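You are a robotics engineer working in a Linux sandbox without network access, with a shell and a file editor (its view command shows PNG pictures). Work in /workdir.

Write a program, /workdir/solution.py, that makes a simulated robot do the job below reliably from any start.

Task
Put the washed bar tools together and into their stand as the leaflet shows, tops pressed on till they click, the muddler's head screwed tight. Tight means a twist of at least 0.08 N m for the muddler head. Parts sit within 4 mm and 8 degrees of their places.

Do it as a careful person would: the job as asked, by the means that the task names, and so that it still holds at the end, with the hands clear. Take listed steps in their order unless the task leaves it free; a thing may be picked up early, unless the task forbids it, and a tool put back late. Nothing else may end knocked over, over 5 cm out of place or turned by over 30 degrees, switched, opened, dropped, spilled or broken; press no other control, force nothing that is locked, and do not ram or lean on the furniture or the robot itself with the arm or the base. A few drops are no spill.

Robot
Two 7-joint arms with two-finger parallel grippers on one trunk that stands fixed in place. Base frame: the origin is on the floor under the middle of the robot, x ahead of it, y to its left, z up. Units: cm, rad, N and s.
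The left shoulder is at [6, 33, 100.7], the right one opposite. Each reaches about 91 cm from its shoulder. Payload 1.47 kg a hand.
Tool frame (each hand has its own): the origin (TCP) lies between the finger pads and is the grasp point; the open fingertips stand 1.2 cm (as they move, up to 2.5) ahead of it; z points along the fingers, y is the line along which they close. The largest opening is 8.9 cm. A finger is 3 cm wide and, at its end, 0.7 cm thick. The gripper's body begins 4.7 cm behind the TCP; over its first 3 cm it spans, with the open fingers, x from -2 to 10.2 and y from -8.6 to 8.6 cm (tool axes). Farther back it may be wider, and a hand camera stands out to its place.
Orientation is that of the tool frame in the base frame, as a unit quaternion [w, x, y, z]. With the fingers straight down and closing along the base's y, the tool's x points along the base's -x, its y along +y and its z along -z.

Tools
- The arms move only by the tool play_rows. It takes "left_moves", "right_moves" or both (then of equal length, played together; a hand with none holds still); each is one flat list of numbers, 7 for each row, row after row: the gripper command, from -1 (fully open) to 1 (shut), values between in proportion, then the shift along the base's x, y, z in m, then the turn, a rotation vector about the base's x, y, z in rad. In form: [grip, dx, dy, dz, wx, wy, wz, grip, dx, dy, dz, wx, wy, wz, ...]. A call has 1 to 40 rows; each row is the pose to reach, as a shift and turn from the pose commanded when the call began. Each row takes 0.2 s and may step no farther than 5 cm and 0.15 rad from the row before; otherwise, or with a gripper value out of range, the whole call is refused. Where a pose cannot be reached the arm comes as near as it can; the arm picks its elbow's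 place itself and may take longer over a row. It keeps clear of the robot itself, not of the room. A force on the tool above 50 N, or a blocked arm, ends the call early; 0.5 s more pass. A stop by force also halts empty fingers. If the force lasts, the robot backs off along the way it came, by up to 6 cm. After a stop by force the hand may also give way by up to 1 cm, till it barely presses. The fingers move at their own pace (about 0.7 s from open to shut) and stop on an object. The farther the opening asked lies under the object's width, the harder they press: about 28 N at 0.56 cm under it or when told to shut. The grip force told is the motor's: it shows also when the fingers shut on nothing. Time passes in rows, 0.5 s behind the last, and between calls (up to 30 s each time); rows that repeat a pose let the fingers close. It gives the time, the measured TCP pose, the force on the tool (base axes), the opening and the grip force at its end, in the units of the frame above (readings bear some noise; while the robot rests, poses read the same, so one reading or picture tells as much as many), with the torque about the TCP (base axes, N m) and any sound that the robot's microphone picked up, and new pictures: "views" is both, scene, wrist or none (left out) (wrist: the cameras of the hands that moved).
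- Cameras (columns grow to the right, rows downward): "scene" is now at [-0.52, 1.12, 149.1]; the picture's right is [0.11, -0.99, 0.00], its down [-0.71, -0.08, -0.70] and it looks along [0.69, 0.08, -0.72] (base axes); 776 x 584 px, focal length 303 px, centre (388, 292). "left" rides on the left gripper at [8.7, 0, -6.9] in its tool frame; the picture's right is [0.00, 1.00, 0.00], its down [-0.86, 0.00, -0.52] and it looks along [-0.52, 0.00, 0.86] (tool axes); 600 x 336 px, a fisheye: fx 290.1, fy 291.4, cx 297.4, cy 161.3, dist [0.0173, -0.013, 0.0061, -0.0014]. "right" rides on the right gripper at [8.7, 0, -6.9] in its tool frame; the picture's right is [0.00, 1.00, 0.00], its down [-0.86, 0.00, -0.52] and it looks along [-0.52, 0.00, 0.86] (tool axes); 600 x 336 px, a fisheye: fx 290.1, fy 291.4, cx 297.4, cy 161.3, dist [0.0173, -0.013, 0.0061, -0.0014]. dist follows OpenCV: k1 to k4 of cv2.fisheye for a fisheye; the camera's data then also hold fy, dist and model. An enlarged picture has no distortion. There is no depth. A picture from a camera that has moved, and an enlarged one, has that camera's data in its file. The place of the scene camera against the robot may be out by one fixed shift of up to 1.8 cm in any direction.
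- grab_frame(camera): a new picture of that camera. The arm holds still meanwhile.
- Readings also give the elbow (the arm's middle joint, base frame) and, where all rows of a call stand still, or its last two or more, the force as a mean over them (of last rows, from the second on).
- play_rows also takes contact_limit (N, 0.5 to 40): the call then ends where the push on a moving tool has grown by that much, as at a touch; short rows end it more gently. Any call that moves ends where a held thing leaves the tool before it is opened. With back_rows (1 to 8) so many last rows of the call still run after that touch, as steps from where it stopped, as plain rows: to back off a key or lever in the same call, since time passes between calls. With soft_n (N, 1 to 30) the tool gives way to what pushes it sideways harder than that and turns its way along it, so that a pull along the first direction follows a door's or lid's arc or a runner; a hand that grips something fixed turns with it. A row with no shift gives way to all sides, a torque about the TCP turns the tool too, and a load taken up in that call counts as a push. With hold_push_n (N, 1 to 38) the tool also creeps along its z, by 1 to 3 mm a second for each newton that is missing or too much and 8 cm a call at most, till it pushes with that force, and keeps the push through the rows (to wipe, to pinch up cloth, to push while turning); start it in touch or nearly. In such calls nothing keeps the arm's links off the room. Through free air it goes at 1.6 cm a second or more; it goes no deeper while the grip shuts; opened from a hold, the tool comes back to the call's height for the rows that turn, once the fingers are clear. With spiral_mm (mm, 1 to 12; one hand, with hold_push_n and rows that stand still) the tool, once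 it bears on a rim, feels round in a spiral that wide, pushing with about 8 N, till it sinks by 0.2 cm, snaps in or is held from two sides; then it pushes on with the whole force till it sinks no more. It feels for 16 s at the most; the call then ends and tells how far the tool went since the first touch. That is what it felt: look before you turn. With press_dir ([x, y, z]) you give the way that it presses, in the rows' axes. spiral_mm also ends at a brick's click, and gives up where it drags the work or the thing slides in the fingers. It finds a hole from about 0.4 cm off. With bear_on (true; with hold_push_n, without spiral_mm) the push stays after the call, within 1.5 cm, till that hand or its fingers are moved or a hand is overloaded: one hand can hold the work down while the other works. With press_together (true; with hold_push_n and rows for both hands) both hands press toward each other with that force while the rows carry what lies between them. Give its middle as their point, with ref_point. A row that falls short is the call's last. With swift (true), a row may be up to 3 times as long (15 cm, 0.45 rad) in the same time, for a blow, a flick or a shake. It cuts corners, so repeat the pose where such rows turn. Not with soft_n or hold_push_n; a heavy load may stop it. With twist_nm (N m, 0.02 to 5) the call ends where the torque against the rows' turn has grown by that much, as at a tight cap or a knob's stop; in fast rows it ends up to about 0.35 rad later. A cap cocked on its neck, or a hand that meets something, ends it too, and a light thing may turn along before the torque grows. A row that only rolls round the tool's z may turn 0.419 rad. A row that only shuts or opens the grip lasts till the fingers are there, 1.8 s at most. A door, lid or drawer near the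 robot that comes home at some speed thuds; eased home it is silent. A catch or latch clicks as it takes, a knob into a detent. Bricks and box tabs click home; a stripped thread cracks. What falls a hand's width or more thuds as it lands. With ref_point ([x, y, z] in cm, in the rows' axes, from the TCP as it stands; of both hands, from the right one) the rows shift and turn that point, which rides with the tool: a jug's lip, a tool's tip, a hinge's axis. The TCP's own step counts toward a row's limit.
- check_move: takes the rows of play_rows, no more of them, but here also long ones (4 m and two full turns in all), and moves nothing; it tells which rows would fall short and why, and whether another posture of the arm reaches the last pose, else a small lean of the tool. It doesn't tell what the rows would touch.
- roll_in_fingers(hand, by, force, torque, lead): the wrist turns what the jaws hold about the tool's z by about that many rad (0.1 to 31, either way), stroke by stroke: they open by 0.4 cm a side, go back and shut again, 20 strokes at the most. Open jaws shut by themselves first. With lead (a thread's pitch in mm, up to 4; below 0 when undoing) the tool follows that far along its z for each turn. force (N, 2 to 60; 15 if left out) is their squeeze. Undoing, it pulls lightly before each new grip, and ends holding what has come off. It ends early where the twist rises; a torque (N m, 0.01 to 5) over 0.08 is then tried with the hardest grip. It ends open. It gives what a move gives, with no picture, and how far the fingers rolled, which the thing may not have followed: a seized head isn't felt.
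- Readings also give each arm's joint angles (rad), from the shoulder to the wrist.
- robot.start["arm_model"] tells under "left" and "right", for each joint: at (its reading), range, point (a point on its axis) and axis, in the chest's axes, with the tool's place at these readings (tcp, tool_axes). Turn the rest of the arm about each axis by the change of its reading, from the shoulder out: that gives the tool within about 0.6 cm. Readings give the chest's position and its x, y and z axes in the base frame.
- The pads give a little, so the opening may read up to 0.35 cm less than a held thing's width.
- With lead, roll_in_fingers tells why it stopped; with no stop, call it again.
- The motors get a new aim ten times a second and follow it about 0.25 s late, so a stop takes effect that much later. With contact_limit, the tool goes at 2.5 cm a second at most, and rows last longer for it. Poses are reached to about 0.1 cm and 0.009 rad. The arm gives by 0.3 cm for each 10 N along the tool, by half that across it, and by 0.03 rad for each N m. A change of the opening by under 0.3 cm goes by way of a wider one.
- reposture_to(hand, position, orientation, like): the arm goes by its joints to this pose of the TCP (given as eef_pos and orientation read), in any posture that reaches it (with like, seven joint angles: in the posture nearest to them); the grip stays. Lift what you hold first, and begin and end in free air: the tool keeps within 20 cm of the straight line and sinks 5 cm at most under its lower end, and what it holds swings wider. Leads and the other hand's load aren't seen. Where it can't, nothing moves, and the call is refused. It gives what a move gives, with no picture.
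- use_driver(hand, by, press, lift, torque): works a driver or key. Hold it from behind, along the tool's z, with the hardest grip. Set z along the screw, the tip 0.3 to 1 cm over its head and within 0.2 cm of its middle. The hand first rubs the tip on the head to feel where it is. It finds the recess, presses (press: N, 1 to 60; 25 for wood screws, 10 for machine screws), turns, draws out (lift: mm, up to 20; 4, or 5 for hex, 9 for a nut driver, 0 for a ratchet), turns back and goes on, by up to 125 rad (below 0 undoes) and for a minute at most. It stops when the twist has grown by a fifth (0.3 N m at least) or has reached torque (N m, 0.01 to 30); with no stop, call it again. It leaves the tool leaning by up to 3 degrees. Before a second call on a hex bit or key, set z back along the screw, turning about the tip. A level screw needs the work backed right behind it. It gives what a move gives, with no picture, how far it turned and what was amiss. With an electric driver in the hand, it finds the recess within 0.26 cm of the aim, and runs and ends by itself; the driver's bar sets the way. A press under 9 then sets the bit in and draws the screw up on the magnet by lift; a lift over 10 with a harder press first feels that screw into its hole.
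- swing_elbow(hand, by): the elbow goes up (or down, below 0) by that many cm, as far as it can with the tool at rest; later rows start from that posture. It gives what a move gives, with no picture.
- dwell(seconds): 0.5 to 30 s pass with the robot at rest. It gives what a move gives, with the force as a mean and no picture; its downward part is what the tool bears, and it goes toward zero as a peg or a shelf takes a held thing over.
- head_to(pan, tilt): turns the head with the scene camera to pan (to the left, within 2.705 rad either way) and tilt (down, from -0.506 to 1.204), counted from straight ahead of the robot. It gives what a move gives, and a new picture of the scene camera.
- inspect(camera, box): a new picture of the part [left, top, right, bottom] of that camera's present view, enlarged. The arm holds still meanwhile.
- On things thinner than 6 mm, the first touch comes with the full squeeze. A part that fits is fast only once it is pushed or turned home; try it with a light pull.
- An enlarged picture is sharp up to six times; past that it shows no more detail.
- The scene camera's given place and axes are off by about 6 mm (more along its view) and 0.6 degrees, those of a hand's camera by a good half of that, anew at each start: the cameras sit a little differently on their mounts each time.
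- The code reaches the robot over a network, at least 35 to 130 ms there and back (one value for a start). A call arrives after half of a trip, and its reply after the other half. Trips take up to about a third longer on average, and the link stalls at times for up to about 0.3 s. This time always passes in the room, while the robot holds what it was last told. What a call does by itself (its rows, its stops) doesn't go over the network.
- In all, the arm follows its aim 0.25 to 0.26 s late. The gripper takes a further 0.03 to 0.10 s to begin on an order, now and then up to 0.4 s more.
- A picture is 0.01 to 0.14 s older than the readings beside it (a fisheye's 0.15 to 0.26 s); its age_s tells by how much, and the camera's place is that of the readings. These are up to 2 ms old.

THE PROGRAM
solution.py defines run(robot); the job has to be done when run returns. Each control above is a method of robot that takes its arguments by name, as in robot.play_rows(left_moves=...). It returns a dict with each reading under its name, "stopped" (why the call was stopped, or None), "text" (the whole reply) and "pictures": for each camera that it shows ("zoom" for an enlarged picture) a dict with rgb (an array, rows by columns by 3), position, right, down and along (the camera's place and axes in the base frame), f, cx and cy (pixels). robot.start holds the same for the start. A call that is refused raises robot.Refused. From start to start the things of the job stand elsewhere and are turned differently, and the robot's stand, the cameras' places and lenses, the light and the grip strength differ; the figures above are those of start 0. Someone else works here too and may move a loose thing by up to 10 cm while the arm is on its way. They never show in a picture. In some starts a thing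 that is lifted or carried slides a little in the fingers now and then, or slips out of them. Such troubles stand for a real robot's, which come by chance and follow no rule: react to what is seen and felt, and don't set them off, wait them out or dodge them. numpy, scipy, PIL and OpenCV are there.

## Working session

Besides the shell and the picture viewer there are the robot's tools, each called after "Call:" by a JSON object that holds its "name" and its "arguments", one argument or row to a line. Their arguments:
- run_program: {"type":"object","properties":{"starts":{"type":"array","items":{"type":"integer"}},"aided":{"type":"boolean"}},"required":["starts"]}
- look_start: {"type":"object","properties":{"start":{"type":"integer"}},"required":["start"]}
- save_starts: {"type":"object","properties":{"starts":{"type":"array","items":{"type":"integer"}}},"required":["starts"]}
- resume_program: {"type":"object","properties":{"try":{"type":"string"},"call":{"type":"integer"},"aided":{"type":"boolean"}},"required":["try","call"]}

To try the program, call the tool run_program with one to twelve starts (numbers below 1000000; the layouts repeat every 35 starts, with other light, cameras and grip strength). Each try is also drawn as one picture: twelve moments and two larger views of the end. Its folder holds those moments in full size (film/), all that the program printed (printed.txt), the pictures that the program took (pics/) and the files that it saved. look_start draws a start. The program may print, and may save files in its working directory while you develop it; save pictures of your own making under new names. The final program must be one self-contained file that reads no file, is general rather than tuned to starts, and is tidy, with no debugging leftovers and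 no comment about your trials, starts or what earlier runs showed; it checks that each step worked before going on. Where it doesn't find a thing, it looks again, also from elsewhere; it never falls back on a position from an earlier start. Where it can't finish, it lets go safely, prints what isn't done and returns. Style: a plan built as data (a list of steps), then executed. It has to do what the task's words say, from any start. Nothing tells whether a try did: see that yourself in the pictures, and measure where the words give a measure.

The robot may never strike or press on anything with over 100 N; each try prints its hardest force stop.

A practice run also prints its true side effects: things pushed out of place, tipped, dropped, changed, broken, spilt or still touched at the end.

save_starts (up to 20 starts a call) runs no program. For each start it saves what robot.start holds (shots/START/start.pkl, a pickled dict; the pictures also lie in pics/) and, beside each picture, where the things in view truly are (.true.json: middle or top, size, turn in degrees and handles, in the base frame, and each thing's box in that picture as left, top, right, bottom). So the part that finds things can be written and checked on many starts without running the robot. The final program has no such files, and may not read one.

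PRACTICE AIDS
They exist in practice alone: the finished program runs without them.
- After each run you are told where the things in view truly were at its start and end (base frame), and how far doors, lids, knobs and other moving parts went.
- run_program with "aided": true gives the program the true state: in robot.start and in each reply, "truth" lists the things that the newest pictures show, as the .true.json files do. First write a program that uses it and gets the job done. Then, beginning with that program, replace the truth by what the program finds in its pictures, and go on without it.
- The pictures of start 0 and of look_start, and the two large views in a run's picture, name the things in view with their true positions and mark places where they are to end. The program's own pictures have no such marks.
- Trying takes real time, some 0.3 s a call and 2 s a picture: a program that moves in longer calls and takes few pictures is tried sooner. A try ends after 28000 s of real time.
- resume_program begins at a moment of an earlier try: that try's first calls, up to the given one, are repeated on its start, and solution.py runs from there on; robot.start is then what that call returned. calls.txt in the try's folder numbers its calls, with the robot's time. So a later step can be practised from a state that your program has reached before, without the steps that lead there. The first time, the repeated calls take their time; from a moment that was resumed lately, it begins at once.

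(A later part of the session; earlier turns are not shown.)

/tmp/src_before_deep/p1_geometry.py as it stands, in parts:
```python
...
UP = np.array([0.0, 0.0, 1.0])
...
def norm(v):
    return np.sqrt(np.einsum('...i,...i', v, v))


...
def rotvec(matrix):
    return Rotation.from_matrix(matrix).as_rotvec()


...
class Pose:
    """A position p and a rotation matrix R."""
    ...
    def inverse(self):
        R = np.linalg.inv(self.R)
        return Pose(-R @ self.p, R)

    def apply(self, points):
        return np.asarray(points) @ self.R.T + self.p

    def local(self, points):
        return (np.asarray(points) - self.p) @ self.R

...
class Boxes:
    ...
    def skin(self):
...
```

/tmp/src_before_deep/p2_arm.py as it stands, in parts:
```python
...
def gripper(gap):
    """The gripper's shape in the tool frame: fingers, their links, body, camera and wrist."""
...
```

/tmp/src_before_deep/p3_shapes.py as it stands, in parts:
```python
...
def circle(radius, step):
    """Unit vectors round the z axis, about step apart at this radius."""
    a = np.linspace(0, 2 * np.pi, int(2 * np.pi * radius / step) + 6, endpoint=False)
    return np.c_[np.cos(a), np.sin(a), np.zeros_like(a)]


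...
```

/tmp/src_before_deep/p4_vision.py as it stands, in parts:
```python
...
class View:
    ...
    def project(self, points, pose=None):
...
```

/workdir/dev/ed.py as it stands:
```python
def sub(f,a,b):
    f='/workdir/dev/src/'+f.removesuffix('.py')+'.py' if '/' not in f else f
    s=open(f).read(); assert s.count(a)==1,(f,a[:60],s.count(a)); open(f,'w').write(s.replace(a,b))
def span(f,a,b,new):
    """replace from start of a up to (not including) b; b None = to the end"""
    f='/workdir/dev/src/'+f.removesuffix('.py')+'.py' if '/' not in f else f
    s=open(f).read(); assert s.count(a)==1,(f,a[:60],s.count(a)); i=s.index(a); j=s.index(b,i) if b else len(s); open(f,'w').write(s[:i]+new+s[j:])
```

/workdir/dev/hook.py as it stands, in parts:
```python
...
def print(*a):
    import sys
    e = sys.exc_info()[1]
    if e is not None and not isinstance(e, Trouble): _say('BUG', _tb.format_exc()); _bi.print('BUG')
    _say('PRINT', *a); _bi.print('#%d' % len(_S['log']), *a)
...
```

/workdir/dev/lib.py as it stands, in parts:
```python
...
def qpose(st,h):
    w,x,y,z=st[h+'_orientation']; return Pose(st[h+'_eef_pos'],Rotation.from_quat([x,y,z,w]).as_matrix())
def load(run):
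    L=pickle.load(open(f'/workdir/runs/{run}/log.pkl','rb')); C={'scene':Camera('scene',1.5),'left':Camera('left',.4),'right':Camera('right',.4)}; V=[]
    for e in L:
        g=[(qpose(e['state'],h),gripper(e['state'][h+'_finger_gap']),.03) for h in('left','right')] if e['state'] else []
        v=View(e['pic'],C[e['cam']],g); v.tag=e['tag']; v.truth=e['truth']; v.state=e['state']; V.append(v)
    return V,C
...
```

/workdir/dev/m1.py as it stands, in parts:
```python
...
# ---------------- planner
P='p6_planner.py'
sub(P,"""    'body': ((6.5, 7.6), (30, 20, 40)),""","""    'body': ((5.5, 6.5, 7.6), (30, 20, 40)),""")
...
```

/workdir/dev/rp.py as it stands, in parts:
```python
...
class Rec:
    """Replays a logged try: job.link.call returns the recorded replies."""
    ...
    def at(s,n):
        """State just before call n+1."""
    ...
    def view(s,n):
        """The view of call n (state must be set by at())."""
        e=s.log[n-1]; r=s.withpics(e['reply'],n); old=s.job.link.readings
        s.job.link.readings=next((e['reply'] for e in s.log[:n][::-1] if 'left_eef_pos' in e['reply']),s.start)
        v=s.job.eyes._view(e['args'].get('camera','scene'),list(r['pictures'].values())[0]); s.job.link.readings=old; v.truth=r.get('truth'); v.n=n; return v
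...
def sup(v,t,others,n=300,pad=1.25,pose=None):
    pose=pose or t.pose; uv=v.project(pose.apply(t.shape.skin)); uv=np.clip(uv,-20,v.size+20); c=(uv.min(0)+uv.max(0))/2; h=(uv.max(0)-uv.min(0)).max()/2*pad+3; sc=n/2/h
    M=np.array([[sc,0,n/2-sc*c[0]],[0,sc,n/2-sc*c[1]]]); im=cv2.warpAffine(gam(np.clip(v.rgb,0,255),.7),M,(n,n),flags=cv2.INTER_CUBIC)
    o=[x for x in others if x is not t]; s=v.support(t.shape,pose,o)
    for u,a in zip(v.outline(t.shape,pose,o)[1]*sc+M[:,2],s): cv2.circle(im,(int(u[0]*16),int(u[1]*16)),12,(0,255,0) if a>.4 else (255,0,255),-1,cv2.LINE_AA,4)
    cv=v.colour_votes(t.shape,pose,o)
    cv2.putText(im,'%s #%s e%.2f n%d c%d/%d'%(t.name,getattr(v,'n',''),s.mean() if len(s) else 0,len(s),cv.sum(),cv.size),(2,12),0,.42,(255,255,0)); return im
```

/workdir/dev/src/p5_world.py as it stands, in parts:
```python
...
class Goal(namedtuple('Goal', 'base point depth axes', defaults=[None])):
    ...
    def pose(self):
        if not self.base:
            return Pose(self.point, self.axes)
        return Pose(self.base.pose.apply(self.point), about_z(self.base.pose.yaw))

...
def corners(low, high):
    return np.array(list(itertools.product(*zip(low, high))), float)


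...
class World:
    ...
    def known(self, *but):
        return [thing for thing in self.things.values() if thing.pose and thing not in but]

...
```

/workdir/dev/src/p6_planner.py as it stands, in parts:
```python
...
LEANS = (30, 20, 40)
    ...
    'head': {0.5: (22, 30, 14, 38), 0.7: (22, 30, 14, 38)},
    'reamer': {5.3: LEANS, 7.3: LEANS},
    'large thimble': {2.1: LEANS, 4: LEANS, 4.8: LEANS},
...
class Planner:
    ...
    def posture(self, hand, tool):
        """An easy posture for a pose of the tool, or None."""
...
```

View /tmp/a.png

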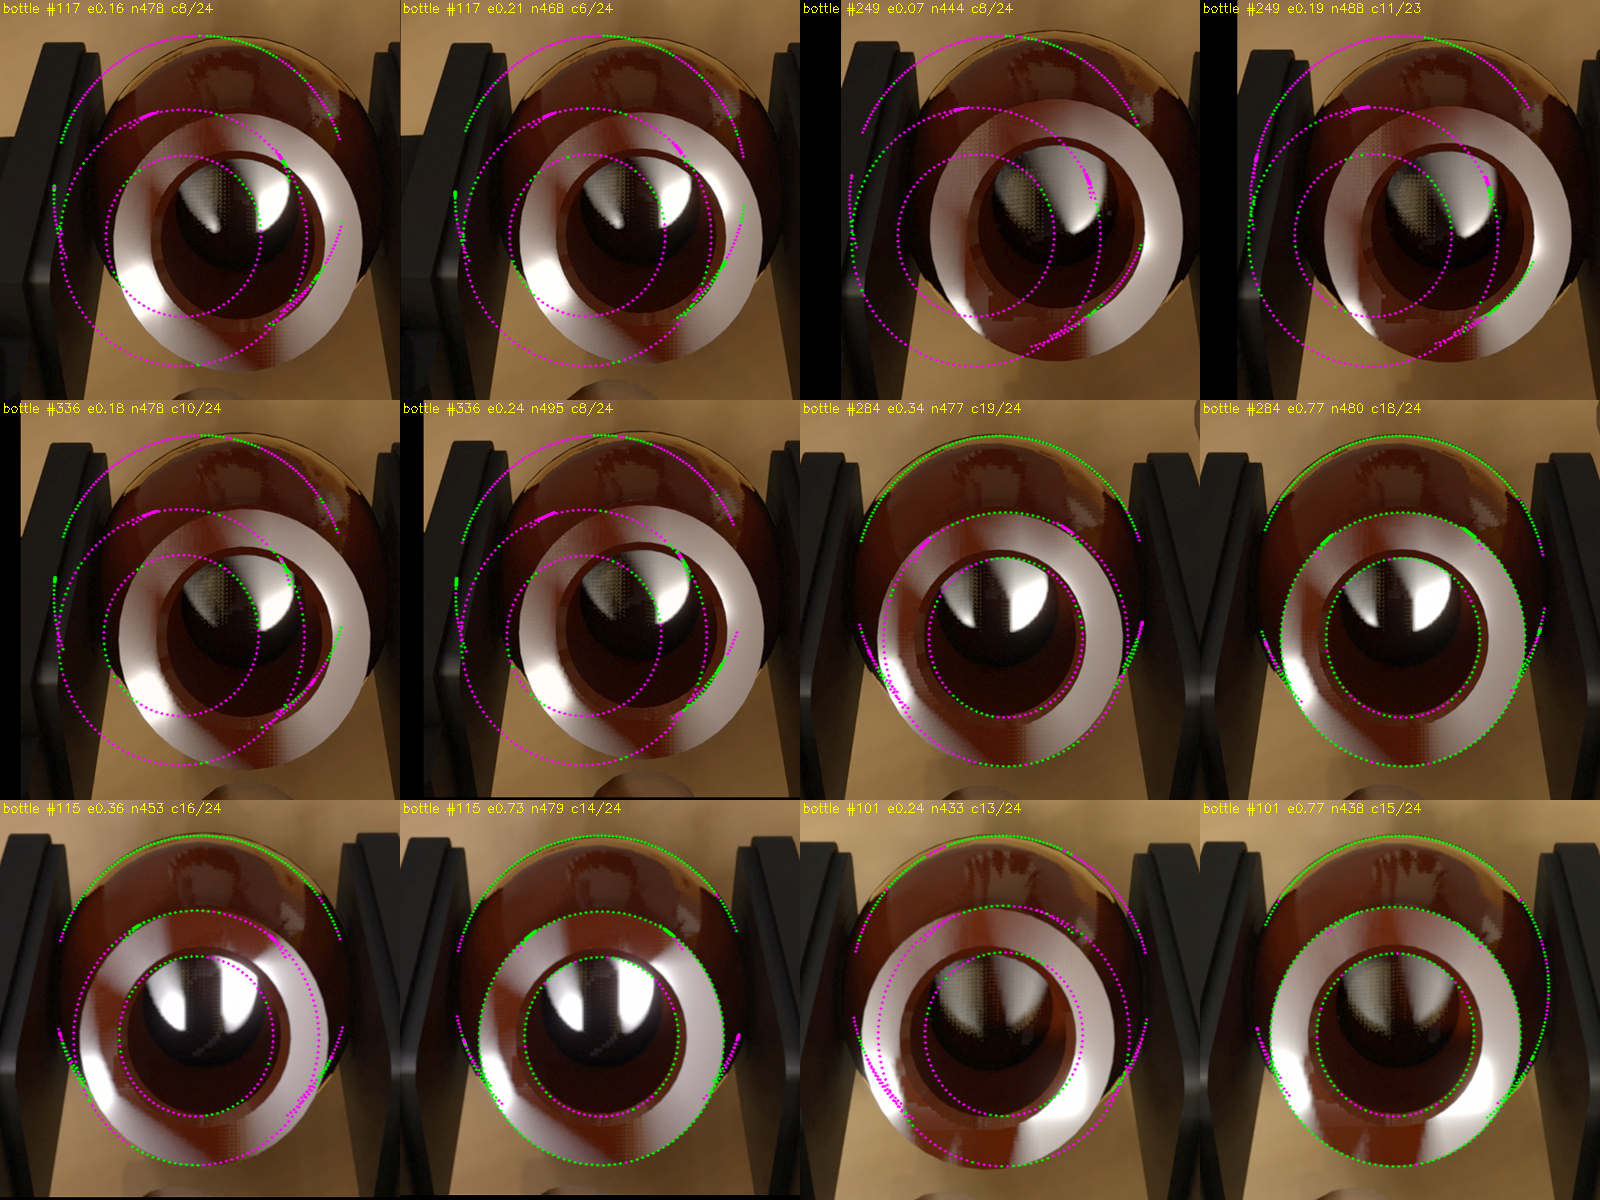

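```bash
cd /workdir/dev; cat > mt.py <<'EOF'
from lib import *
import glob
for f in sorted(glob.glob('/workdir/runs/02[015]*/log.pkl')+glob.glob('/workdir/runs/019*/log.pkl')):
    d=pickle.load(open(f,'rb')); m=d['end']['mounts']; s=d['start']; o=[]
    for c in ('left','right'):
        p=s['pictures'][c]; st=qpose(s,c).inverse()@Pose(p['position'],np.column_stack([p['right'],p['down'],p['along']]))
        o+=[st.p.round(2),m[c][0].round(2),np.degrees(rotvec(m[c][1])).round(1),'|']
    print(f.split('/')[3],*o)
EOF
python3 mt.py
```

```text
019_start1 [ 8.62  0.09 -6.86] [-0.19  0.19  0.18] [-0.1  0.3 -0.3] | [ 8.71  0.   -6.84] [0.28 0.21 0.25] [-0.3 -0.   0.2] |
019_start10 [ 8.98 -0.03 -6.76] [-0.44  0.49 -0.65] [0.2 0.2 0.1] | [ 8.66  0.   -6.86] [-0.2  -0.14 -0.17] [ 0.2 -0.1 -0.1] |
019_start12 [ 8.61 -0.04 -6.9 ] [ 0.38  0.18 -0.24] [ 0.3 -0.1  0.2] | [ 8.67  0.03 -6.89] [-0.15  0.12 -0.03] [ 0.2 -0.  -0.1] |
019_start17 [ 8.71 -0.06 -6.9 ] [ 0.05 -0.07 -0.73] [ 0.3 -0.3  0.1] | [ 8.61  0.01 -6.88] [ 0.19  0.25 -0.27] [-0.2  0.1  0.1] |
019_start37 [ 8.71 -0.07 -6.88] [-0.05 -0.52 -0.05] [-0.1 -0.1  0.2] | [ 8.64 -0.03 -6.86] [-0.21  0.02 -0.21] [ 0.2 -0.4 -0. ] |
019_start39 [ 8.75  0.01 -6.91] [-0.24  0.27 -0.09] [-0.1  0.1  0.2] | [ 8.65  0.02 -6.87] [ 0.01  0.03 -0.19] [-0.3  0.2 -0.1] |
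019_start41 [ 8.61  0.07 -6.9 ] [-0.12 -0.22  0.38] [-0.1  0.  -0.4] | [ 8.69 -0.02 -6.87] [0.   0.25 0.06] [-0.2 -0.4  0.1] |
019_start42 [ 8.61  0.03 -6.9 ] [0.1  0.11 0.18] [ 0.  -0.3  0. ] | [ 8.54  0.02 -6.63] [ 0.15 -0.02 -1.15] [ 0.1 -0.1  0.2] |
019_start43 [ 8.59 -0.05 -6.87] [ 0.15  0.02 -0.17] [0.  0.1 0.2] | [ 8.68  0.04 -6.86] [-0.02 -0.16  0.39] [-0.  -0.1 -0.3] |
019_start47 [ 8.73 -0.04 -6.87] [ 0.03 -0.   -0.4 ] [0.1 0.  0.2] | [ 8.64 -0.04 -6.86] [-0.03  0.23 -0.69] [ 0.1  0.2 -0. ] |
020_start17 [ 8.71 -0.06 -6.9 ] [-0.03 -0.04 -0.72] [ 0.3 -0.1  0.2] | [ 8.61  0.01 -6.88] [ 0.2   0.29 -0.26] [-0.2  0.1  0.2] |
020_start39 [ 8.75  0.01 -6.91] [-0.26  0.33 -0.06] [0.  0.1 0.1] | [ 8.65  0.02 -6.87] [-0.05  0.1  -0.19] [-0.2  0.2 -0.1] |
020_start42 [ 8.61  0.03 -6.9 ] [0.06 0.09 0.19] [ 0.  -0.2  0.1] | [ 8.54  0.02 -6.63] [ 0.13 -0.02 -1.14] [ 0.2 -0.   0.3] |
020_start44 [ 8.6   0.01 -6.96] [ 0.14  0.25 -0.04] [-0.  -0.1 -0.1] | [ 8.65  0.03 -6.9 ] [-0.08  0.12 -0.26] [ 0.2 -0.2  0.1] |
020_start46 [ 8.74 -0.08 -6.86] [-0.03 -0.17 -0.02] [-0.3 -0.   0.2] | [ 8.68 -0.02 -6.86] [-0.02  0.07  0.33] [-0.1 -0.2 -0.4] |
020_start48 [ 8.68  0.08 -6.89] [-0.05  0.29  0.15] [-0.1  0.3  0. ] | [ 8.7  -0.02 -6.85] [-0.01  0.23  0.  ] [-0.2 -0.  -0.4] |
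020_start49 [ 8.59  0.   -6.87] [0.19 0.06 1.16] [-0.3  0.4 -0. ] | [ 8.71  0.03 -6.89] [-0.38 -0.29 -0.06] [ 0.1  0.  -0.2] |
020_start50 [ 8.72 -0.01 -6.88] [-0.11  0.04  0.15] [ 0.  -0.   0.1] | [ 8.64  0.   -6.87] [-0.38 -0.3   0.34] [0.1 0.1 0.1] |
020_start51 [ 8.61  0.06 -6.89] [-0.12 -0.13  0.17] [-0.1 -0.4 -0.1] | [ 8.68 -0.02 -6.87] [-0.2   0.03  0.16] [-0.  0. -0.] |
020_start53 [ 8.72  0.02 -6.9 ] [ 0.22  0.02 -0.25] [ 0.1 -0.1  0.2] | [ 8.64 -0.04 -6.89] [-0.02  0.39  0.14] [ 0.5 -0.5  0. ] |
021_start50 [ 8.72 -0.01 -6.88] [-0.14  0.04  0.15] [ 0.  -0.   0.1] | [ 8.64  0.   -6.87] [-0.33 -0.28  0.34] [0.1 0.  0.1] |
021_start71 [ 8.73  0.06 -6.93] [ 0.26 -0.08 -0.09] [-0.2  0.3  0. ] | [ 8.69  0.01 -6.87] [ 0.16 -0.06  0.27] [ 0.2 -0.   0.2] |
021_start72 [ 8.59 -0.02 -6.89] [ 0.17 -0.11 -0.  ] [ 0.3  0.2 -0.2] | [ 8.67  0.01 -6.86] [-0.18 -0.18  0.89] [-0.   0.   0.2] |
021_start73 [ 8.61  0.08 -6.92] [ 0.24 -0.2   0.52] [-0.1 -0.3 -0.2] | [ 8.71 -0.02 -6.87] [-0.2  -0.33  0.17] [ 0.1 -0.2  0.1] |
021_start74 [ 8.75  0.04 -6.9 ] [ 0.36 -0.19 -0.25] [-0.3 -0.1  0.3] | [ 8.66 -0.03 -6.89] [ 0.21  0.04 -0.54] [ 0.2  0.1 -0.1] |
021_start75 [ 8.69 -0.04 -6.9 ] [ 0.15 -0.16  0.55] [ 0.   0.1 -0.2] | [ 8.63  0.01 -6.88] [ 0.12 -0.3   0.28] [0.1 0.5 0.3] |
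021_start76 [ 8.58  0.   -6.92] [-0.29  0.41  0.04] [-0.2  0.1  0.2] | [ 8.68  0.03 -6.88] [-0.4  -0.11 -0.5 ] [-0.3 -0.3 -0. ] |
021_start78 [ 8.75 -0.06 -6.87] [ 0.11  0.05 -0.65] [ 0.1 -0.3 -0. ] | [ 8.63  0.01 -6.84] [-0.12 -0.03  0.23] [0.2 0.1 0.1] |
021_start80 [ 8.74 -0.02 -6.89] [0.04 0.12 0.09] [-0.1 -0.1  0.2] | [ 8.64 -0.01 -6.87] [-0.21  0.13 -0.38] [ 0.1  0.3 -0.1] |
021_start86 [ 8.71  0.08 -6.88] [0.12 0.15 0.05] [-0.1  0.   0.1] | [ 8.65  0.   -6.87] [-0.27  0.11 -0.42] [ 0.2 -0.3 -0.1] |
025_start29 [ 8.74  0.05 -6.9 ] [-0.06  0.13  0.05] [0. 0. 0.] | [ 8.67  0.   -6.89] [-0.05 -0.2   0.02] [-0.2  0.3  0.1] |
025_start33 [ 8.7   0.08 -6.88] [-0.09 -0.08 -0.06] [-0.2 -0.   0. ] | [ 8.67  0.   -6.87] [-0.12  0.26 -0.2 ] [-0.1  0.2 -0.2] |
025_start50 [ 8.72 -0.01 -6.88] [-0.09  0.03  0.13] [ 0.  -0.1  0.1] | [ 8.64  0.   -6.87] [-0.38 -0.25  0.35] [0.1 0.1 0.1] |
025_start60 [ 8.67 -0.06 -6.9 ] [ 0.07  0.06 -0.21] [-0.4 -0.   0.2] | [ 8.66  0.   -6.88] [ 0.1  -0.27 -0.18] [-0.1  0.1  0. ] |
```

```bash
cd /workdir/dev; cat > ic.py <<'EOF'
from rp import *
r=Rec('025_start50'); ims=[]
for n in (101,117,177,213,228,249,304,458):
    j=r.at(n); h=j.hands[0]; v=r.view(n); e=r.log[n-1]
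    print(n,e['name'],e['args'],'cam in tool',(h.pose.inverse()@v.stated).p,'hold',h.hold and h.hold.apply(5*UP),[x['name'] for x in r.log[n-4:n]], list(e['reply']['pictures'].values())[0].get('age_s'))
    im=gam(v.rgb,.7).copy()
    for u in v.project(h.pose.apply(gripper(h.gap).skin[gripper(h.gap).skin[:,2]>-3])): cv2.circle(im,tuple(u.round().astype(int)),2,(0,255,0),-1)
    ims.append(cv2.resize(im,(400,400)))
cv2.imwrite('/tmp/a.png',np.vstack([np.hstack((ims+[ims[0]*0]*3)[i:i+4]) for i in range(0,len(ims),4)])[...,::-1])
EOF
python3 ic.py
```

```text
101 inspect {'camera': 'left', 'box': [239, 163, 359, 283]} cam in tool [ 8.612  0.035 -6.947] hold None ['grab_frame', 'play_rows', 'dwell', 'inspect'] 0.243
117 inspect {'camera': 'left', 'box': [224, 155, 373, 304]} cam in tool [ 8.563  0.524 -6.977] hold [-0.328  0.     1.642] ['play_rows', 'play_rows', 'dwell', 'inspect'] 0.229
177 inspect {'camera': 'left', 'box': [224, 131, 363, 332]} cam in tool [ 8.625  0.057 -6.961] hold [0.405 0.    1.476] ['play_rows', 'play_rows', 'dwell', 'inspect'] 0.232
213 inspect {'camera': 'left', 'box': [215, 153, 365, 302]} cam in tool [ 8.654 -0.049 -6.914] hold [-0.237 -0.     1.668] ['play_rows', 'play_rows', 'dwell', 'inspect'] 0.22
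228 inspect {'camera': 'left', 'box': [222, 154, 369, 300]} cam in tool [ 8.652  0.045 -6.92 ] hold [-0.439 -0.104  1.959] ['play_rows', 'play_rows', 'dwell', 'inspect'] 0.234
249 inspect {'camera': 'left', 'box': [237, 154, 384, 301]} cam in tool [ 8.702  0.755 -6.94 ] hold [-0.428  0.009  1.948] ['play_rows', 'play_rows', 'dwell', 'inspect'] 0.214
304 inspect {'camera': 'left', 'box': [224, 155, 373, 303]} cam in tool [ 8.651  0.063 -6.908] hold [-0.468  0.089  1.808] ['play_rows', 'play_rows', 'dwell', 'inspect'] 0.231
458 inspect {'camera': 'left', 'box': [231, 155, 370, 324]} cam in tool [ 8.598  0.042 -6.911] hold [0.325 0.    0.154] ['play_rows', 'play_rows', 'dwell', 'inspect'] 0.23
```

View /tmp/a.png

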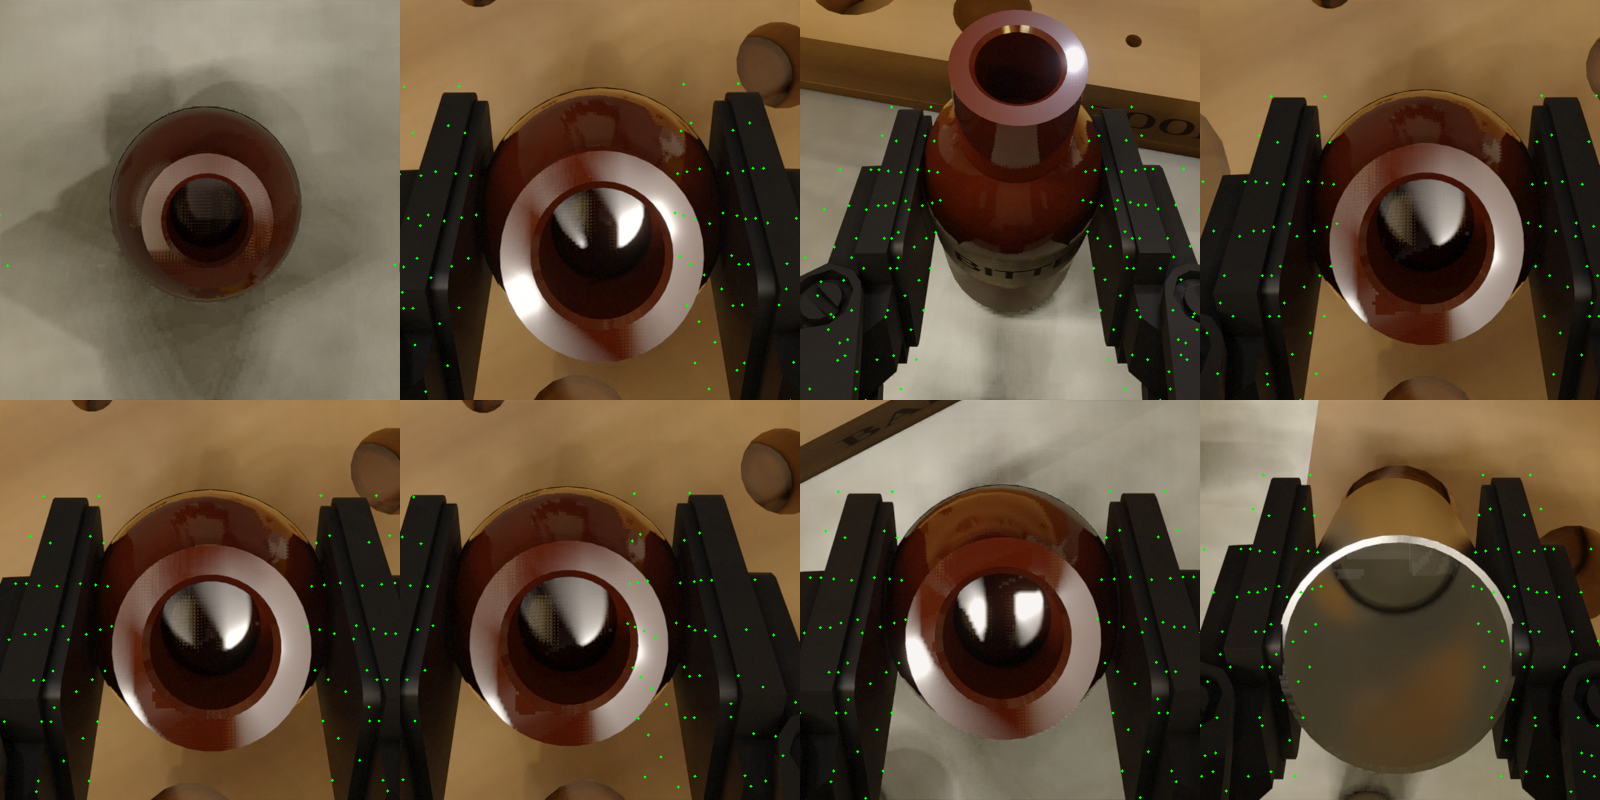

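```bash
cd /workdir/dev; cat > id.py <<'EOF'
from rp import *
r=Rec('025_start50')
for n in [*range(106,128),*range(245,262)]:
    e=r.log[n-1]; p=e['reply']; pic=list(p['pictures'].values())
    print(n,e['name'],len(e['args'].get('left_moves',[]))//7,p.get('t'),p.get('left_eef_pos'),p.get('left_orientation'),p.get('left_joint angles'),pic[0]['position'] if pic else '', r.log[n]['snap']['hands']['left'][2][0].round(2))
print(r.job.hands[0].arm.low,r.job.hands[0].arm.high)
print(r.log[116]['reply']['text'])
EOF
python3 id.py; cat > ie.py <<'EOF'
from lib import *
import glob
tot=0;bad=[]
for f in sorted(glob.glob('/workdir/runs/02[015]*/log.pkl')):
    d=pickle.load(open(f,'rb')); last=d['start']; E={'left':[],'right':[]}
    for n,e in enumerate(d['log']):
        if 'left_eef_pos' in e['reply']: last=e['reply']
        c=e['args'].get('camera')
        if c in E:
            p=list(e['reply']['pictures'].values())[0]; E[c].append((n+1,qpose(last,c).local(p['position']),last[c+'_joint angles'],e['snap']['hands'][c][0]))
    for c in E:
        m=np.median([x[1] for x in E[c]],0); tot+=len(E[c])
        for x in E[c]:
            if norm(x[1]-m)>.2: print(f.split('/')[3],c,x[0],(x[1]-m).round(2),x[2],x[3])
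print(tot)
EOF
python3 ie.py | cut -c1-170 | tail -50
```

```text
106 play_rows 1 169.8 [65.81, 37.98, 86.47] [0.029, 0.936, -0.087, 0.34] [-0.3, 0.358, 0.321, 2.11, 1.295, 0.028, -1.506]  [65.76 37.97 86.49]
107 play_rows 1 170.6 [65.79, 38.03, 86.47] [0.029, 0.936, -0.086, 0.339] [-0.302, 0.356, 0.321, 2.112, 1.297, 0.03, -1.51]  [65.72 38.   86.49]
108 play_rows 1 171.7 [65.79, 38.02, 86.47] [0.029, 0.936, -0.087, 0.34] [-0.302, 0.356, 0.321, 2.112, 1.299, 0.028, -1.511]  [65.72 38.   86.49]
109 play_rows 8 173.9 [65.76, 38.03, 89.46] [0.029, 0.936, -0.086, 0.339] [-0.222, 0.272, 0.215, 2.152, 1.094, 0.089, -1.285]  [65.72 38.   89.49]
110 play_rows 22 190.8 [55.53, 7.15, 93.45] [0.083, 0.914, -0.224, 0.329] [0.545, 0.059, -0.052, 2.414, 0.061, -0.024, -0.049]  [55.5   7.2  93.47]
111 play_rows 1 191.7 [55.45, 6.93, 92.88] [0.081, 0.912, -0.224, 0.333] [0.565, 0.073, -0.079, 2.423, 0.012, -0.054, -0.003]  [55.46  7.25 92.89]
112 play_rows 1 192.5 [55.67, 7.66, 92.88] [0.079, 0.913, -0.22, 0.333] [0.55, 0.07, -0.073, 2.428, 0.026, -0.056, -0.019]  [55.47  7.43 92.88]
113 play_rows 1 194.0 [55.24, 6.81, 92.95] [0.082, 0.912, -0.225, 0.333] [0.571, 0.068, -0.079, 2.428, 0.009, -0.054, 0.0]  [55.31  7.05 92.87]
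114 play_rows 1 194.8 [55.72, 7.75, 92.83] [0.081, 0.913, -0.22, 0.334] [0.524, 0.072, -0.044, 2.428, 0.056, -0.058, -0.049]  [55.5   7.37 92.81]
115 play_rows 1 195.7 [55.26, 6.85, 92.86] [0.082, 0.912, -0.223, 0.333] [0.579, 0.07, -0.093, 2.428, -0.007, -0.056, 0.016]  [55.29  6.92 92.84]
116 dwell 0 196.8 [55.5, 7.21, 92.86] [0.08, 0.913, -0.221, 0.333] [0.586, 0.072, -0.108, 2.426, -0.021, -0.056, 0.028]  [55.29  6.92 92.84]
117 inspect 0 None None None None [ 57.09   5.79 103.71] [55.29  6.92 92.84]
118 inspect 0 None None None None [ -0.15  -0.01 149.57] [55.29  6.92 92.84]
119 play_rows 2 200.4 [54.92, 7.27, 95.81] [0.074, 0.886, -0.224, 0.399] [1.464, 0.038, -0.852, 2.47, 0.581, -0.211, -0.49]  [54.81  7.29 95.8 ]
120 play_rows 1 201.1 [55.02, 7.46, 95.83] [0.077, 0.884, -0.225, 0.402] [1.384, 0.028, -0.808, 2.491, 0.41, -0.223, -0.354]  [54.89  7.41 95.82]
121 play_rows 1 202.0 [54.95, 7.56, 95.9] [0.08, 0.885, -0.222, 0.402] [1.363, 0.019, -0.801, 2.499, 0.358, -0.225, -0.309]  [54.89  7.54 95.83]
122 dwell 0 203.1 [54.97, 7.67, 95.86] [0.081, 0.884, -0.223, 0.402] [1.356, 0.017, -0.799, 2.505, 0.335, -0.227, -0.291]  [54.89  7.54 95.83]
123 inspect 0 None None None None [ 55.22   7.01 106.92] [54.89  7.54 95.83]
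124 inspect 0 None None None None [ -0.16  -0.01 149.57] [54.89  7.54 95.83]
125 play_rows 1 205.9 [54.87, 7.36, 95.83] [0.083, 0.886, -0.223, 0.398] [1.374, 0.019, -0.803, 2.492, 0.387, -0.213, -0.33]  [54.83  7.27 95.81]
126 play_rows 1 206.8 [54.89, 7.32, 93.78] [0.078, 0.885, -0.225, 0.401] [1.15, 0.082, -0.649, 2.522, 0.045, -0.284, -0.023]  [54.88  7.32 93.72]
127 play_rows 28 212.9 [54.98, 7.28, 90.07] [0.078, 0.884, -0.225, 0.402] [0.988, 0.204, -0.532, 2.525, -0.129, -0.405, 0.154]  [54.98  7.28 90.07]
245 play_rows 28 405.5 [55.67, 7.54, 90.76] [0.081, 0.911, -0.223, 0.336] [0.459, 0.126, 0.038, 2.44, 0.129, -0.133, -0.117]  [55.67  7.54 90.76]
246 play_rows 8 408.4 [55.47, 7.35, 93.17] [0.083, 0.911, -0.225, 0.336] [0.518, 0.063, -0.023, 2.429, 0.117, -0.059, -0.106]  [55.67  7.54 93.16]
247 play_rows 1 409.2 [55.65, 7.69, 93.2] [0.084, 0.911, -0.224, 0.335] [0.485, 0.063, 0.012, 2.428, 0.166, -0.054, -0.154]  [55.8   7.75 93.15]
248 dwell 0 410.3 [55.91, 8.23, 93.11] [0.082, 0.912, -0.219, 0.336] [0.489, 0.063, -0.003, 2.428, 0.154, -0.056, -0.143]  [55.8   7.75 93.15]
249 inspect 0 None None None None [ 57.46   6.62 104.04] [55.8   7.75 93.15]
250 inspect 0 None None None None [ -0.16  -0.02 149.57] [55.8   7.75 93.15]
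251 play_rows 1 413.2 [55.05, 6.78, 93.2] [0.084, 0.911, -0.223, 0.336] [0.595, 0.059, -0.101, 2.433, 0.012, -0.056, 0.003]  [55.26  6.78 93.2 ]
252 play_rows 1 414.0 [55.7, 7.71, 93.13] [0.081, 0.912, -0.219, 0.337] [0.553, 0.063, -0.072, 2.429, 0.058, -0.058, -0.047]  [55.52  7.2  93.17]
253 play_rows 1 414.8 [55.21, 6.88, 93.21] [0.081, 0.911, -0.224, 0.337] [0.614, 0.061, -0.129, 2.433, -0.028, -0.059, 0.033]  [55.23  6.84 93.19]
254 play_rows 1 415.7 [55.42, 7.38, 93.1] [0.08, 0.912, -0.221, 0.337] [0.597, 0.063, -0.119, 2.435, -0.005, -0.061, 0.012]  [55.33  7.11 93.15]
255 play_rows 1 416.4 [55.06, 6.74, 93.25] [0.082, 0.91, -0.226, 0.337] [0.595, 0.059, -0.105, 2.435, 0.0, -0.059, 0.007]  [55.28  7.02 93.19]
256 play_rows 1 417.2 [55.4, 7.27, 93.16] [0.083, 0.912, -0.227, 0.332] [0.511, 0.061, -0.012, 2.426, 0.131, -0.044, -0.12]  [55.6   7.55 93.1 ]
257 dwell 0 418.3 [55.53, 7.62, 93.07] [0.084, 0.913, -0.224, 0.331] [0.499, 0.061, -0.002, 2.426, 0.154, -0.044, -0.138]  [55.6   7.55 93.1 ]
258 inspect 0 None None None None [ 57.27   6.23 104.01] [55.6   7.55 93.1 ]
259 inspect 0 None None None None [ -0.13   0.05 149.57] [55.6   7.55 93.1 ]
260 play_rows 1 421.0 [54.98, 6.48, 93.26] [0.082, 0.91, -0.227, 0.336] [0.616, 0.061, -0.122, 2.431, -0.021, -0.058, 0.028]  [55.26  6.85 93.19]
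261 play_rows 1 422.5 [55.41, 7.42, 93.06] [0.079, 0.912, -0.221, 0.337] [0.606, 0.061, -0.129, 2.435, -0.017, -0.061, 0.023]  [55.41  7.18 93.11]
[-3.054 -2.025 -3.054 -0.052 -3.054 -1.658 -3.054] [3.054 2.059 3.054 3.159 3.054 3.107 3.054]
3.63 times; it has an f, cx and cy of its own
025_start50 left 117 [-0.08  0.48 -0.06] [0.586, 0.072, -0.108, 2.426, -0.021, -0.056, 0.028] bottle
025_start50 left 249 [ 0.06  0.71 -0.02] [0.489, 0.063, -0.003, 2.428, 0.154, -0.056, -0.143] bottle
025_start50 left 258 [ 0.06  0.43 -0.06] [0.499, 0.061, -0.002, 2.426, 0.154, -0.044, -0.138] bottle
025_start50 left 294 [ 0.06  0.54 -0.03] [0.38, 0.072, 0.122, 2.428, 0.211, -0.077, -0.194] bottle
025_start50 left 336 [ 0.03  0.54 -0.07] [0.552, 0.068, -0.058, 2.423, 0.129, -0.038, -0.113] bottle
2743
```

```bash
cd /workdir/dev; cat > if.py <<'EOF'
from lib import *
import glob
D=[]
for f in sorted(glob.glob('/workdir/runs/0[12]*/log.pkl')):
    d=pickle.load(open(f,'rb'))
    if not isinstance(d,dict) or 'log' not in d: continue
    L=d['log']
    for a,b in zip(L,L[1:]):
        if b['name']=='dwell' and a['name']=='play_rows':
            c='left' if 'left_moves' in a['args'] else 'right'
            rows=np.array(a['args'][c+'_moves']).reshape(-1,7)
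            if len(rows)<=2 or 'contact_limit' in a['args']:
                D.append([norm(np.array(a['reply'][c+'_eef_pos'])-b['reply'][c+'_eef_pos']),*b['reply'][c+'_joint angles']])
D=np.array(D); print(len(D)); print(D[D[:,0]>.17][np.argsort(-D[D[:,0]>.17][:,0])][:30])
for a,b in ((0,.1),(.1,.2),(.2,.35),(.35,.6),(.6,3)):
    print('q1',a,b,end=': ')
    for c,e in ((0,.08),(.08,.16),(.16,.25),(.25,.5),(.5,3)):
        m=(abs(D[:,2])>=a)&(abs(D[:,2])<b)&(abs(D[:,6])>=c)&(abs(D[:,6])<e); print('%4d %.2f %.2f |'%(m.sum(),D[m,0].mean() if m.any() else 0,D[m,0].max(initial=0)),end='')
    print()
EOF
python3 if.py
```

```text
3571
[[ 0.606  0.489  0.063 -0.003  2.428  0.154 -0.056 -0.143]
 [ 0.505  0.552  0.068 -0.058  2.423  0.129 -0.038 -0.113]
 [ 0.433  0.586  0.072 -0.108  2.426 -0.021 -0.056  0.028]
 [ 0.384  0.499  0.061 -0.002  2.426  0.154 -0.044 -0.138]
 [ 0.38   0.38   0.072  0.122  2.428  0.211 -0.077 -0.194]
 [ 0.244  0.543  0.686 -0.026  1.171 -0.286  1.321  1.737]
 [ 0.228  0.251  0.489  0.052  1.395 -0.021  1.011  0.014]
 [ 0.224  0.14   0.469  0.194  1.696  0.267  0.757 -1.021]
 [ 0.202  0.185  0.508  0.438  1.703 -0.443  0.456  0.295]
 [ 0.194  0.162  0.536  0.328  1.613 -0.309  0.501  0.201]
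 [ 0.187  0.553  0.52   0.126  1.567  0.093  0.648 -0.356]
 [ 0.181  0.325  0.536  0.361  1.751 -0.024  0.38  -0.319]
 [ 0.18  -0.045  0.405  0.209  1.749  0.754  0.911 -1.689]
 [ 0.177  0.353  0.288  0.019  1.929  0.942  0.695 -1.606]
 [ 0.171 -0.031  0.77   0.737  1.627 -0.115  0.337 -0.649]
 [ 0.171  0.133  0.548  0.576  1.496 -0.866  0.85   1.114]]
q1 0 0.1:   26 0.13 0.61 |  72 0.03 0.10 |  86 0.04 0.12 | 327 0.03 0.12 |  91 0.03 0.13 |
q1 0.1 0.2:   13 0.04 0.09 |  37 0.03 0.08 | 102 0.04 0.14 | 182 0.03 0.12 | 100 0.04 0.17 |
q1 0.2 0.35:   15 0.03 0.06 |  37 0.02 0.10 |  51 0.03 0.10 | 333 0.04 0.14 | 326 0.04 0.18 |
q1 0.35 0.6:   14 0.04 0.08 |  39 0.04 0.10 |  30 0.04 0.12 | 266 0.04 0.20 | 726 0.04 0.23 |
q1 0.6 3:   10 0.07 0.16 |   8 0.07 0.12 |  21 0.04 0.10 |  82 0.04 0.17 | 577 0.04 0.24 |
```

```bash
cd /workdir/runs; cat 02[24]*/printed.txt | sed 's/^#[0-9]* //' | cut -c1-80 | sort | uniq -c | sort -rn | head -30; grep -h "confirm reamer" 02[01]*/trace.txt | sed 's/.*score \([0-9.]*\).*/\1/' | tr '\n' ' '; echo; grep -h "confirm reamer" 025*/trace.txt | sed 's/.*score \([0-9.]*\).*/\1/' | tr '\n' ' '; echo; grep -h "in hand reamer" 02[01]*/trace.txt | sed 's/.*score \([0-9.]*\).*/\1/' | tr '\n' ' '; grep -h "lower reamer" 02[01]*/trace.txt | awk '{print $5}' | sort | uniq -c
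cd ../dev; cat > ig.py <<'EOF'
from rp import *
ims=[]
for run,ns in (('025_start33',(58,59,214,215)),('025_start29',(79,80)),('025_start50',(89,90))):
  r=Rec(run)
  for n in ns:
    j=r.at(n-1); ims.append(sup(r.view(n),j.world['reamer'],j.world.known(),n=400,pad=1.4))
cv2.imwrite('/tmp/a.png',np.vstack([np.hstack((ims+[ims[0]*0]*3)[i:i+4]) for i in range(0,len(ims),4)])[...,::-1])
EOF
python3 ig.py
```

```text
     14 all done
      4 no grip on the stirrer 2 keeps clear of the other things
      3 the hand finds no room to set the julep down
      3 the cap is not where it was
      3 no longer in place: red syrup
      3 no grip on the small thimble keeps clear of the other things
      3 no grip on the pick 4 keeps clear of the other things
      3 no grip on the julep keeps clear of the other things
      2 there is no clear way to the reamer
      2 the small thimble left the fingers
      2 the reamer is not where it was
      2 the pick 3 is not where it was
      2 the hand finds no room to set the stirrer 2 down
      2 the body is not where it was
      2 reposture_to was refused: it found no way there; nothing moved
      2 no longer in place: large thimble
      1 the reamer left the fingers
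      1 the reamer does not go in
      1 the pick 4 left the fingers
      1 the pick 3 does not come free
      1 the pick 1 left the fingers
      1 the left hand stopped: stopped in row 4 (left hand): the held thing left the too
      1 the large thimble left the fingers
      1 the large thimble is not where it was
      1 the julep does not line up with its place
      1 stopped: the rack is not in sight
      1 not done: put stirrer 2, put small thimble
      1 not done: put small thimble, put pick 1
      1 not done: put pick 4
      1 not done: put pick 3
0.51 0.49 0.54 0.56 0.50 0.54 0.46 0.51 0.45 0.53 0.46 0.57 0.47 0.56 0.47 0.54 0.44 0.54 0.54 0.56 0.49 0.54 0.43 0.56 0.45 0.56 0.55 0.59 0.47 0.51 0.43 0.53 0.55 0.54 0.48 0.54 0.54 0.54 0.50 0.56 0.56 0.56 0.42 0.34 0.44 0.57 0.43 0.56 0.46 0.55 0.46 0.49 0.41 
0.60 0.51 0.49 0.39 0.59 0.56 0.46 
0.56 0.42 0.62 0.60 0.60 0.58 0.57 0.61 0.66 0.62 0.53 0.59 0.62 0.56 0.63 0.59 0.51 0.57 0.67 0.56 0.55 0.56 0.65 0.47 0.59 0.57 0.60 0.61 0.64 0.66      28 True
```

View /tmp/a.png

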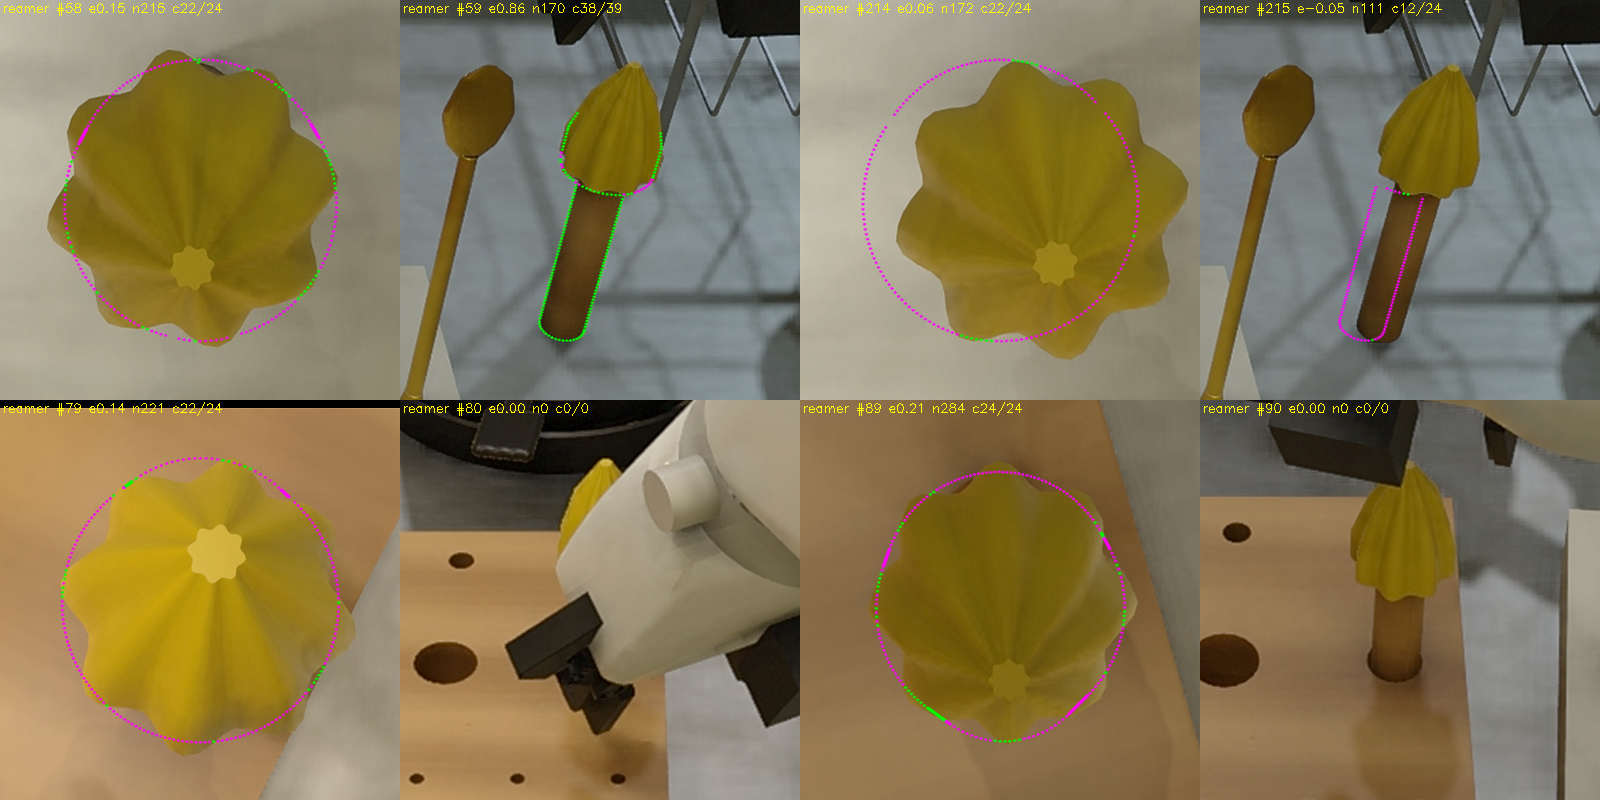

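```bash
cd /workdir/dev; cat > _e.py <<'EOF'
from ed import *
sub('p6_planner',"'reamer': {5.3: LEANS, 7.3: LEANS}","'reamer': {3.55: (64, 70), 7.3: LEANS}")
EOF
python3 _e.py; export OMP_NUM_THREADS=1; (timeout 400 python3 dry.py 20 36 v > /tmp/d0.txt 2>&1 &) ; cat > ig.py <<'EOF'
from rp import *
ims=[]
for run,ns in (('025_start33',(70,215,285,414)),('025_start29',(80,70,102,165)),('025_start50',(90,70,459,526))):
  r=Rec(run)
  for n in ns:
    j=r.at(n-1); v=r.view(n); im=gam(v.rgb,.7).copy(); k=0
    for pose,b,m in v.limbs:
        for i,(c,a,h) in enumerate(zip(b.centres,b.axes,b.halves)):
            uv=v.project(pose.apply(c+corners(-h-m,h+m)@a.T)); col=[(255,0,0),(0,255,0),(0,128,255),(255,255,0)][i] if len(b.centres)==4 else (255,0,255)
            cv2.polylines(im,[cv2.convexHull(np.clip(uv,-1e4,1e4).astype(np.int32))],True,col,2)
    ims.append(cv2.resize(im,(400,400)))
cv2.imwrite('/tmp/a.png',np.vstack([np.hstack((ims+[ims[0]*0]*3)[i:i+4]) for i in range(0,len(ims),4)])[...,::-1])
r=Rec('025_start50'); j=r.at(116); h=j.hands[0]
for z in (0,-3,-5.6): print(j.planner.posture(h,h.pose+z*UP))
EOF
python3 ig.py
```

```text
[ 0.485  0.071 -0.015  2.425 -0.061 -0.054  0.058]
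[ 0.519  0.147 -0.044  2.441 -0.028 -0.146  0.032]
[ 0.52   0.22  -0.041  2.446 -0.011 -0.223  0.02 ]
```

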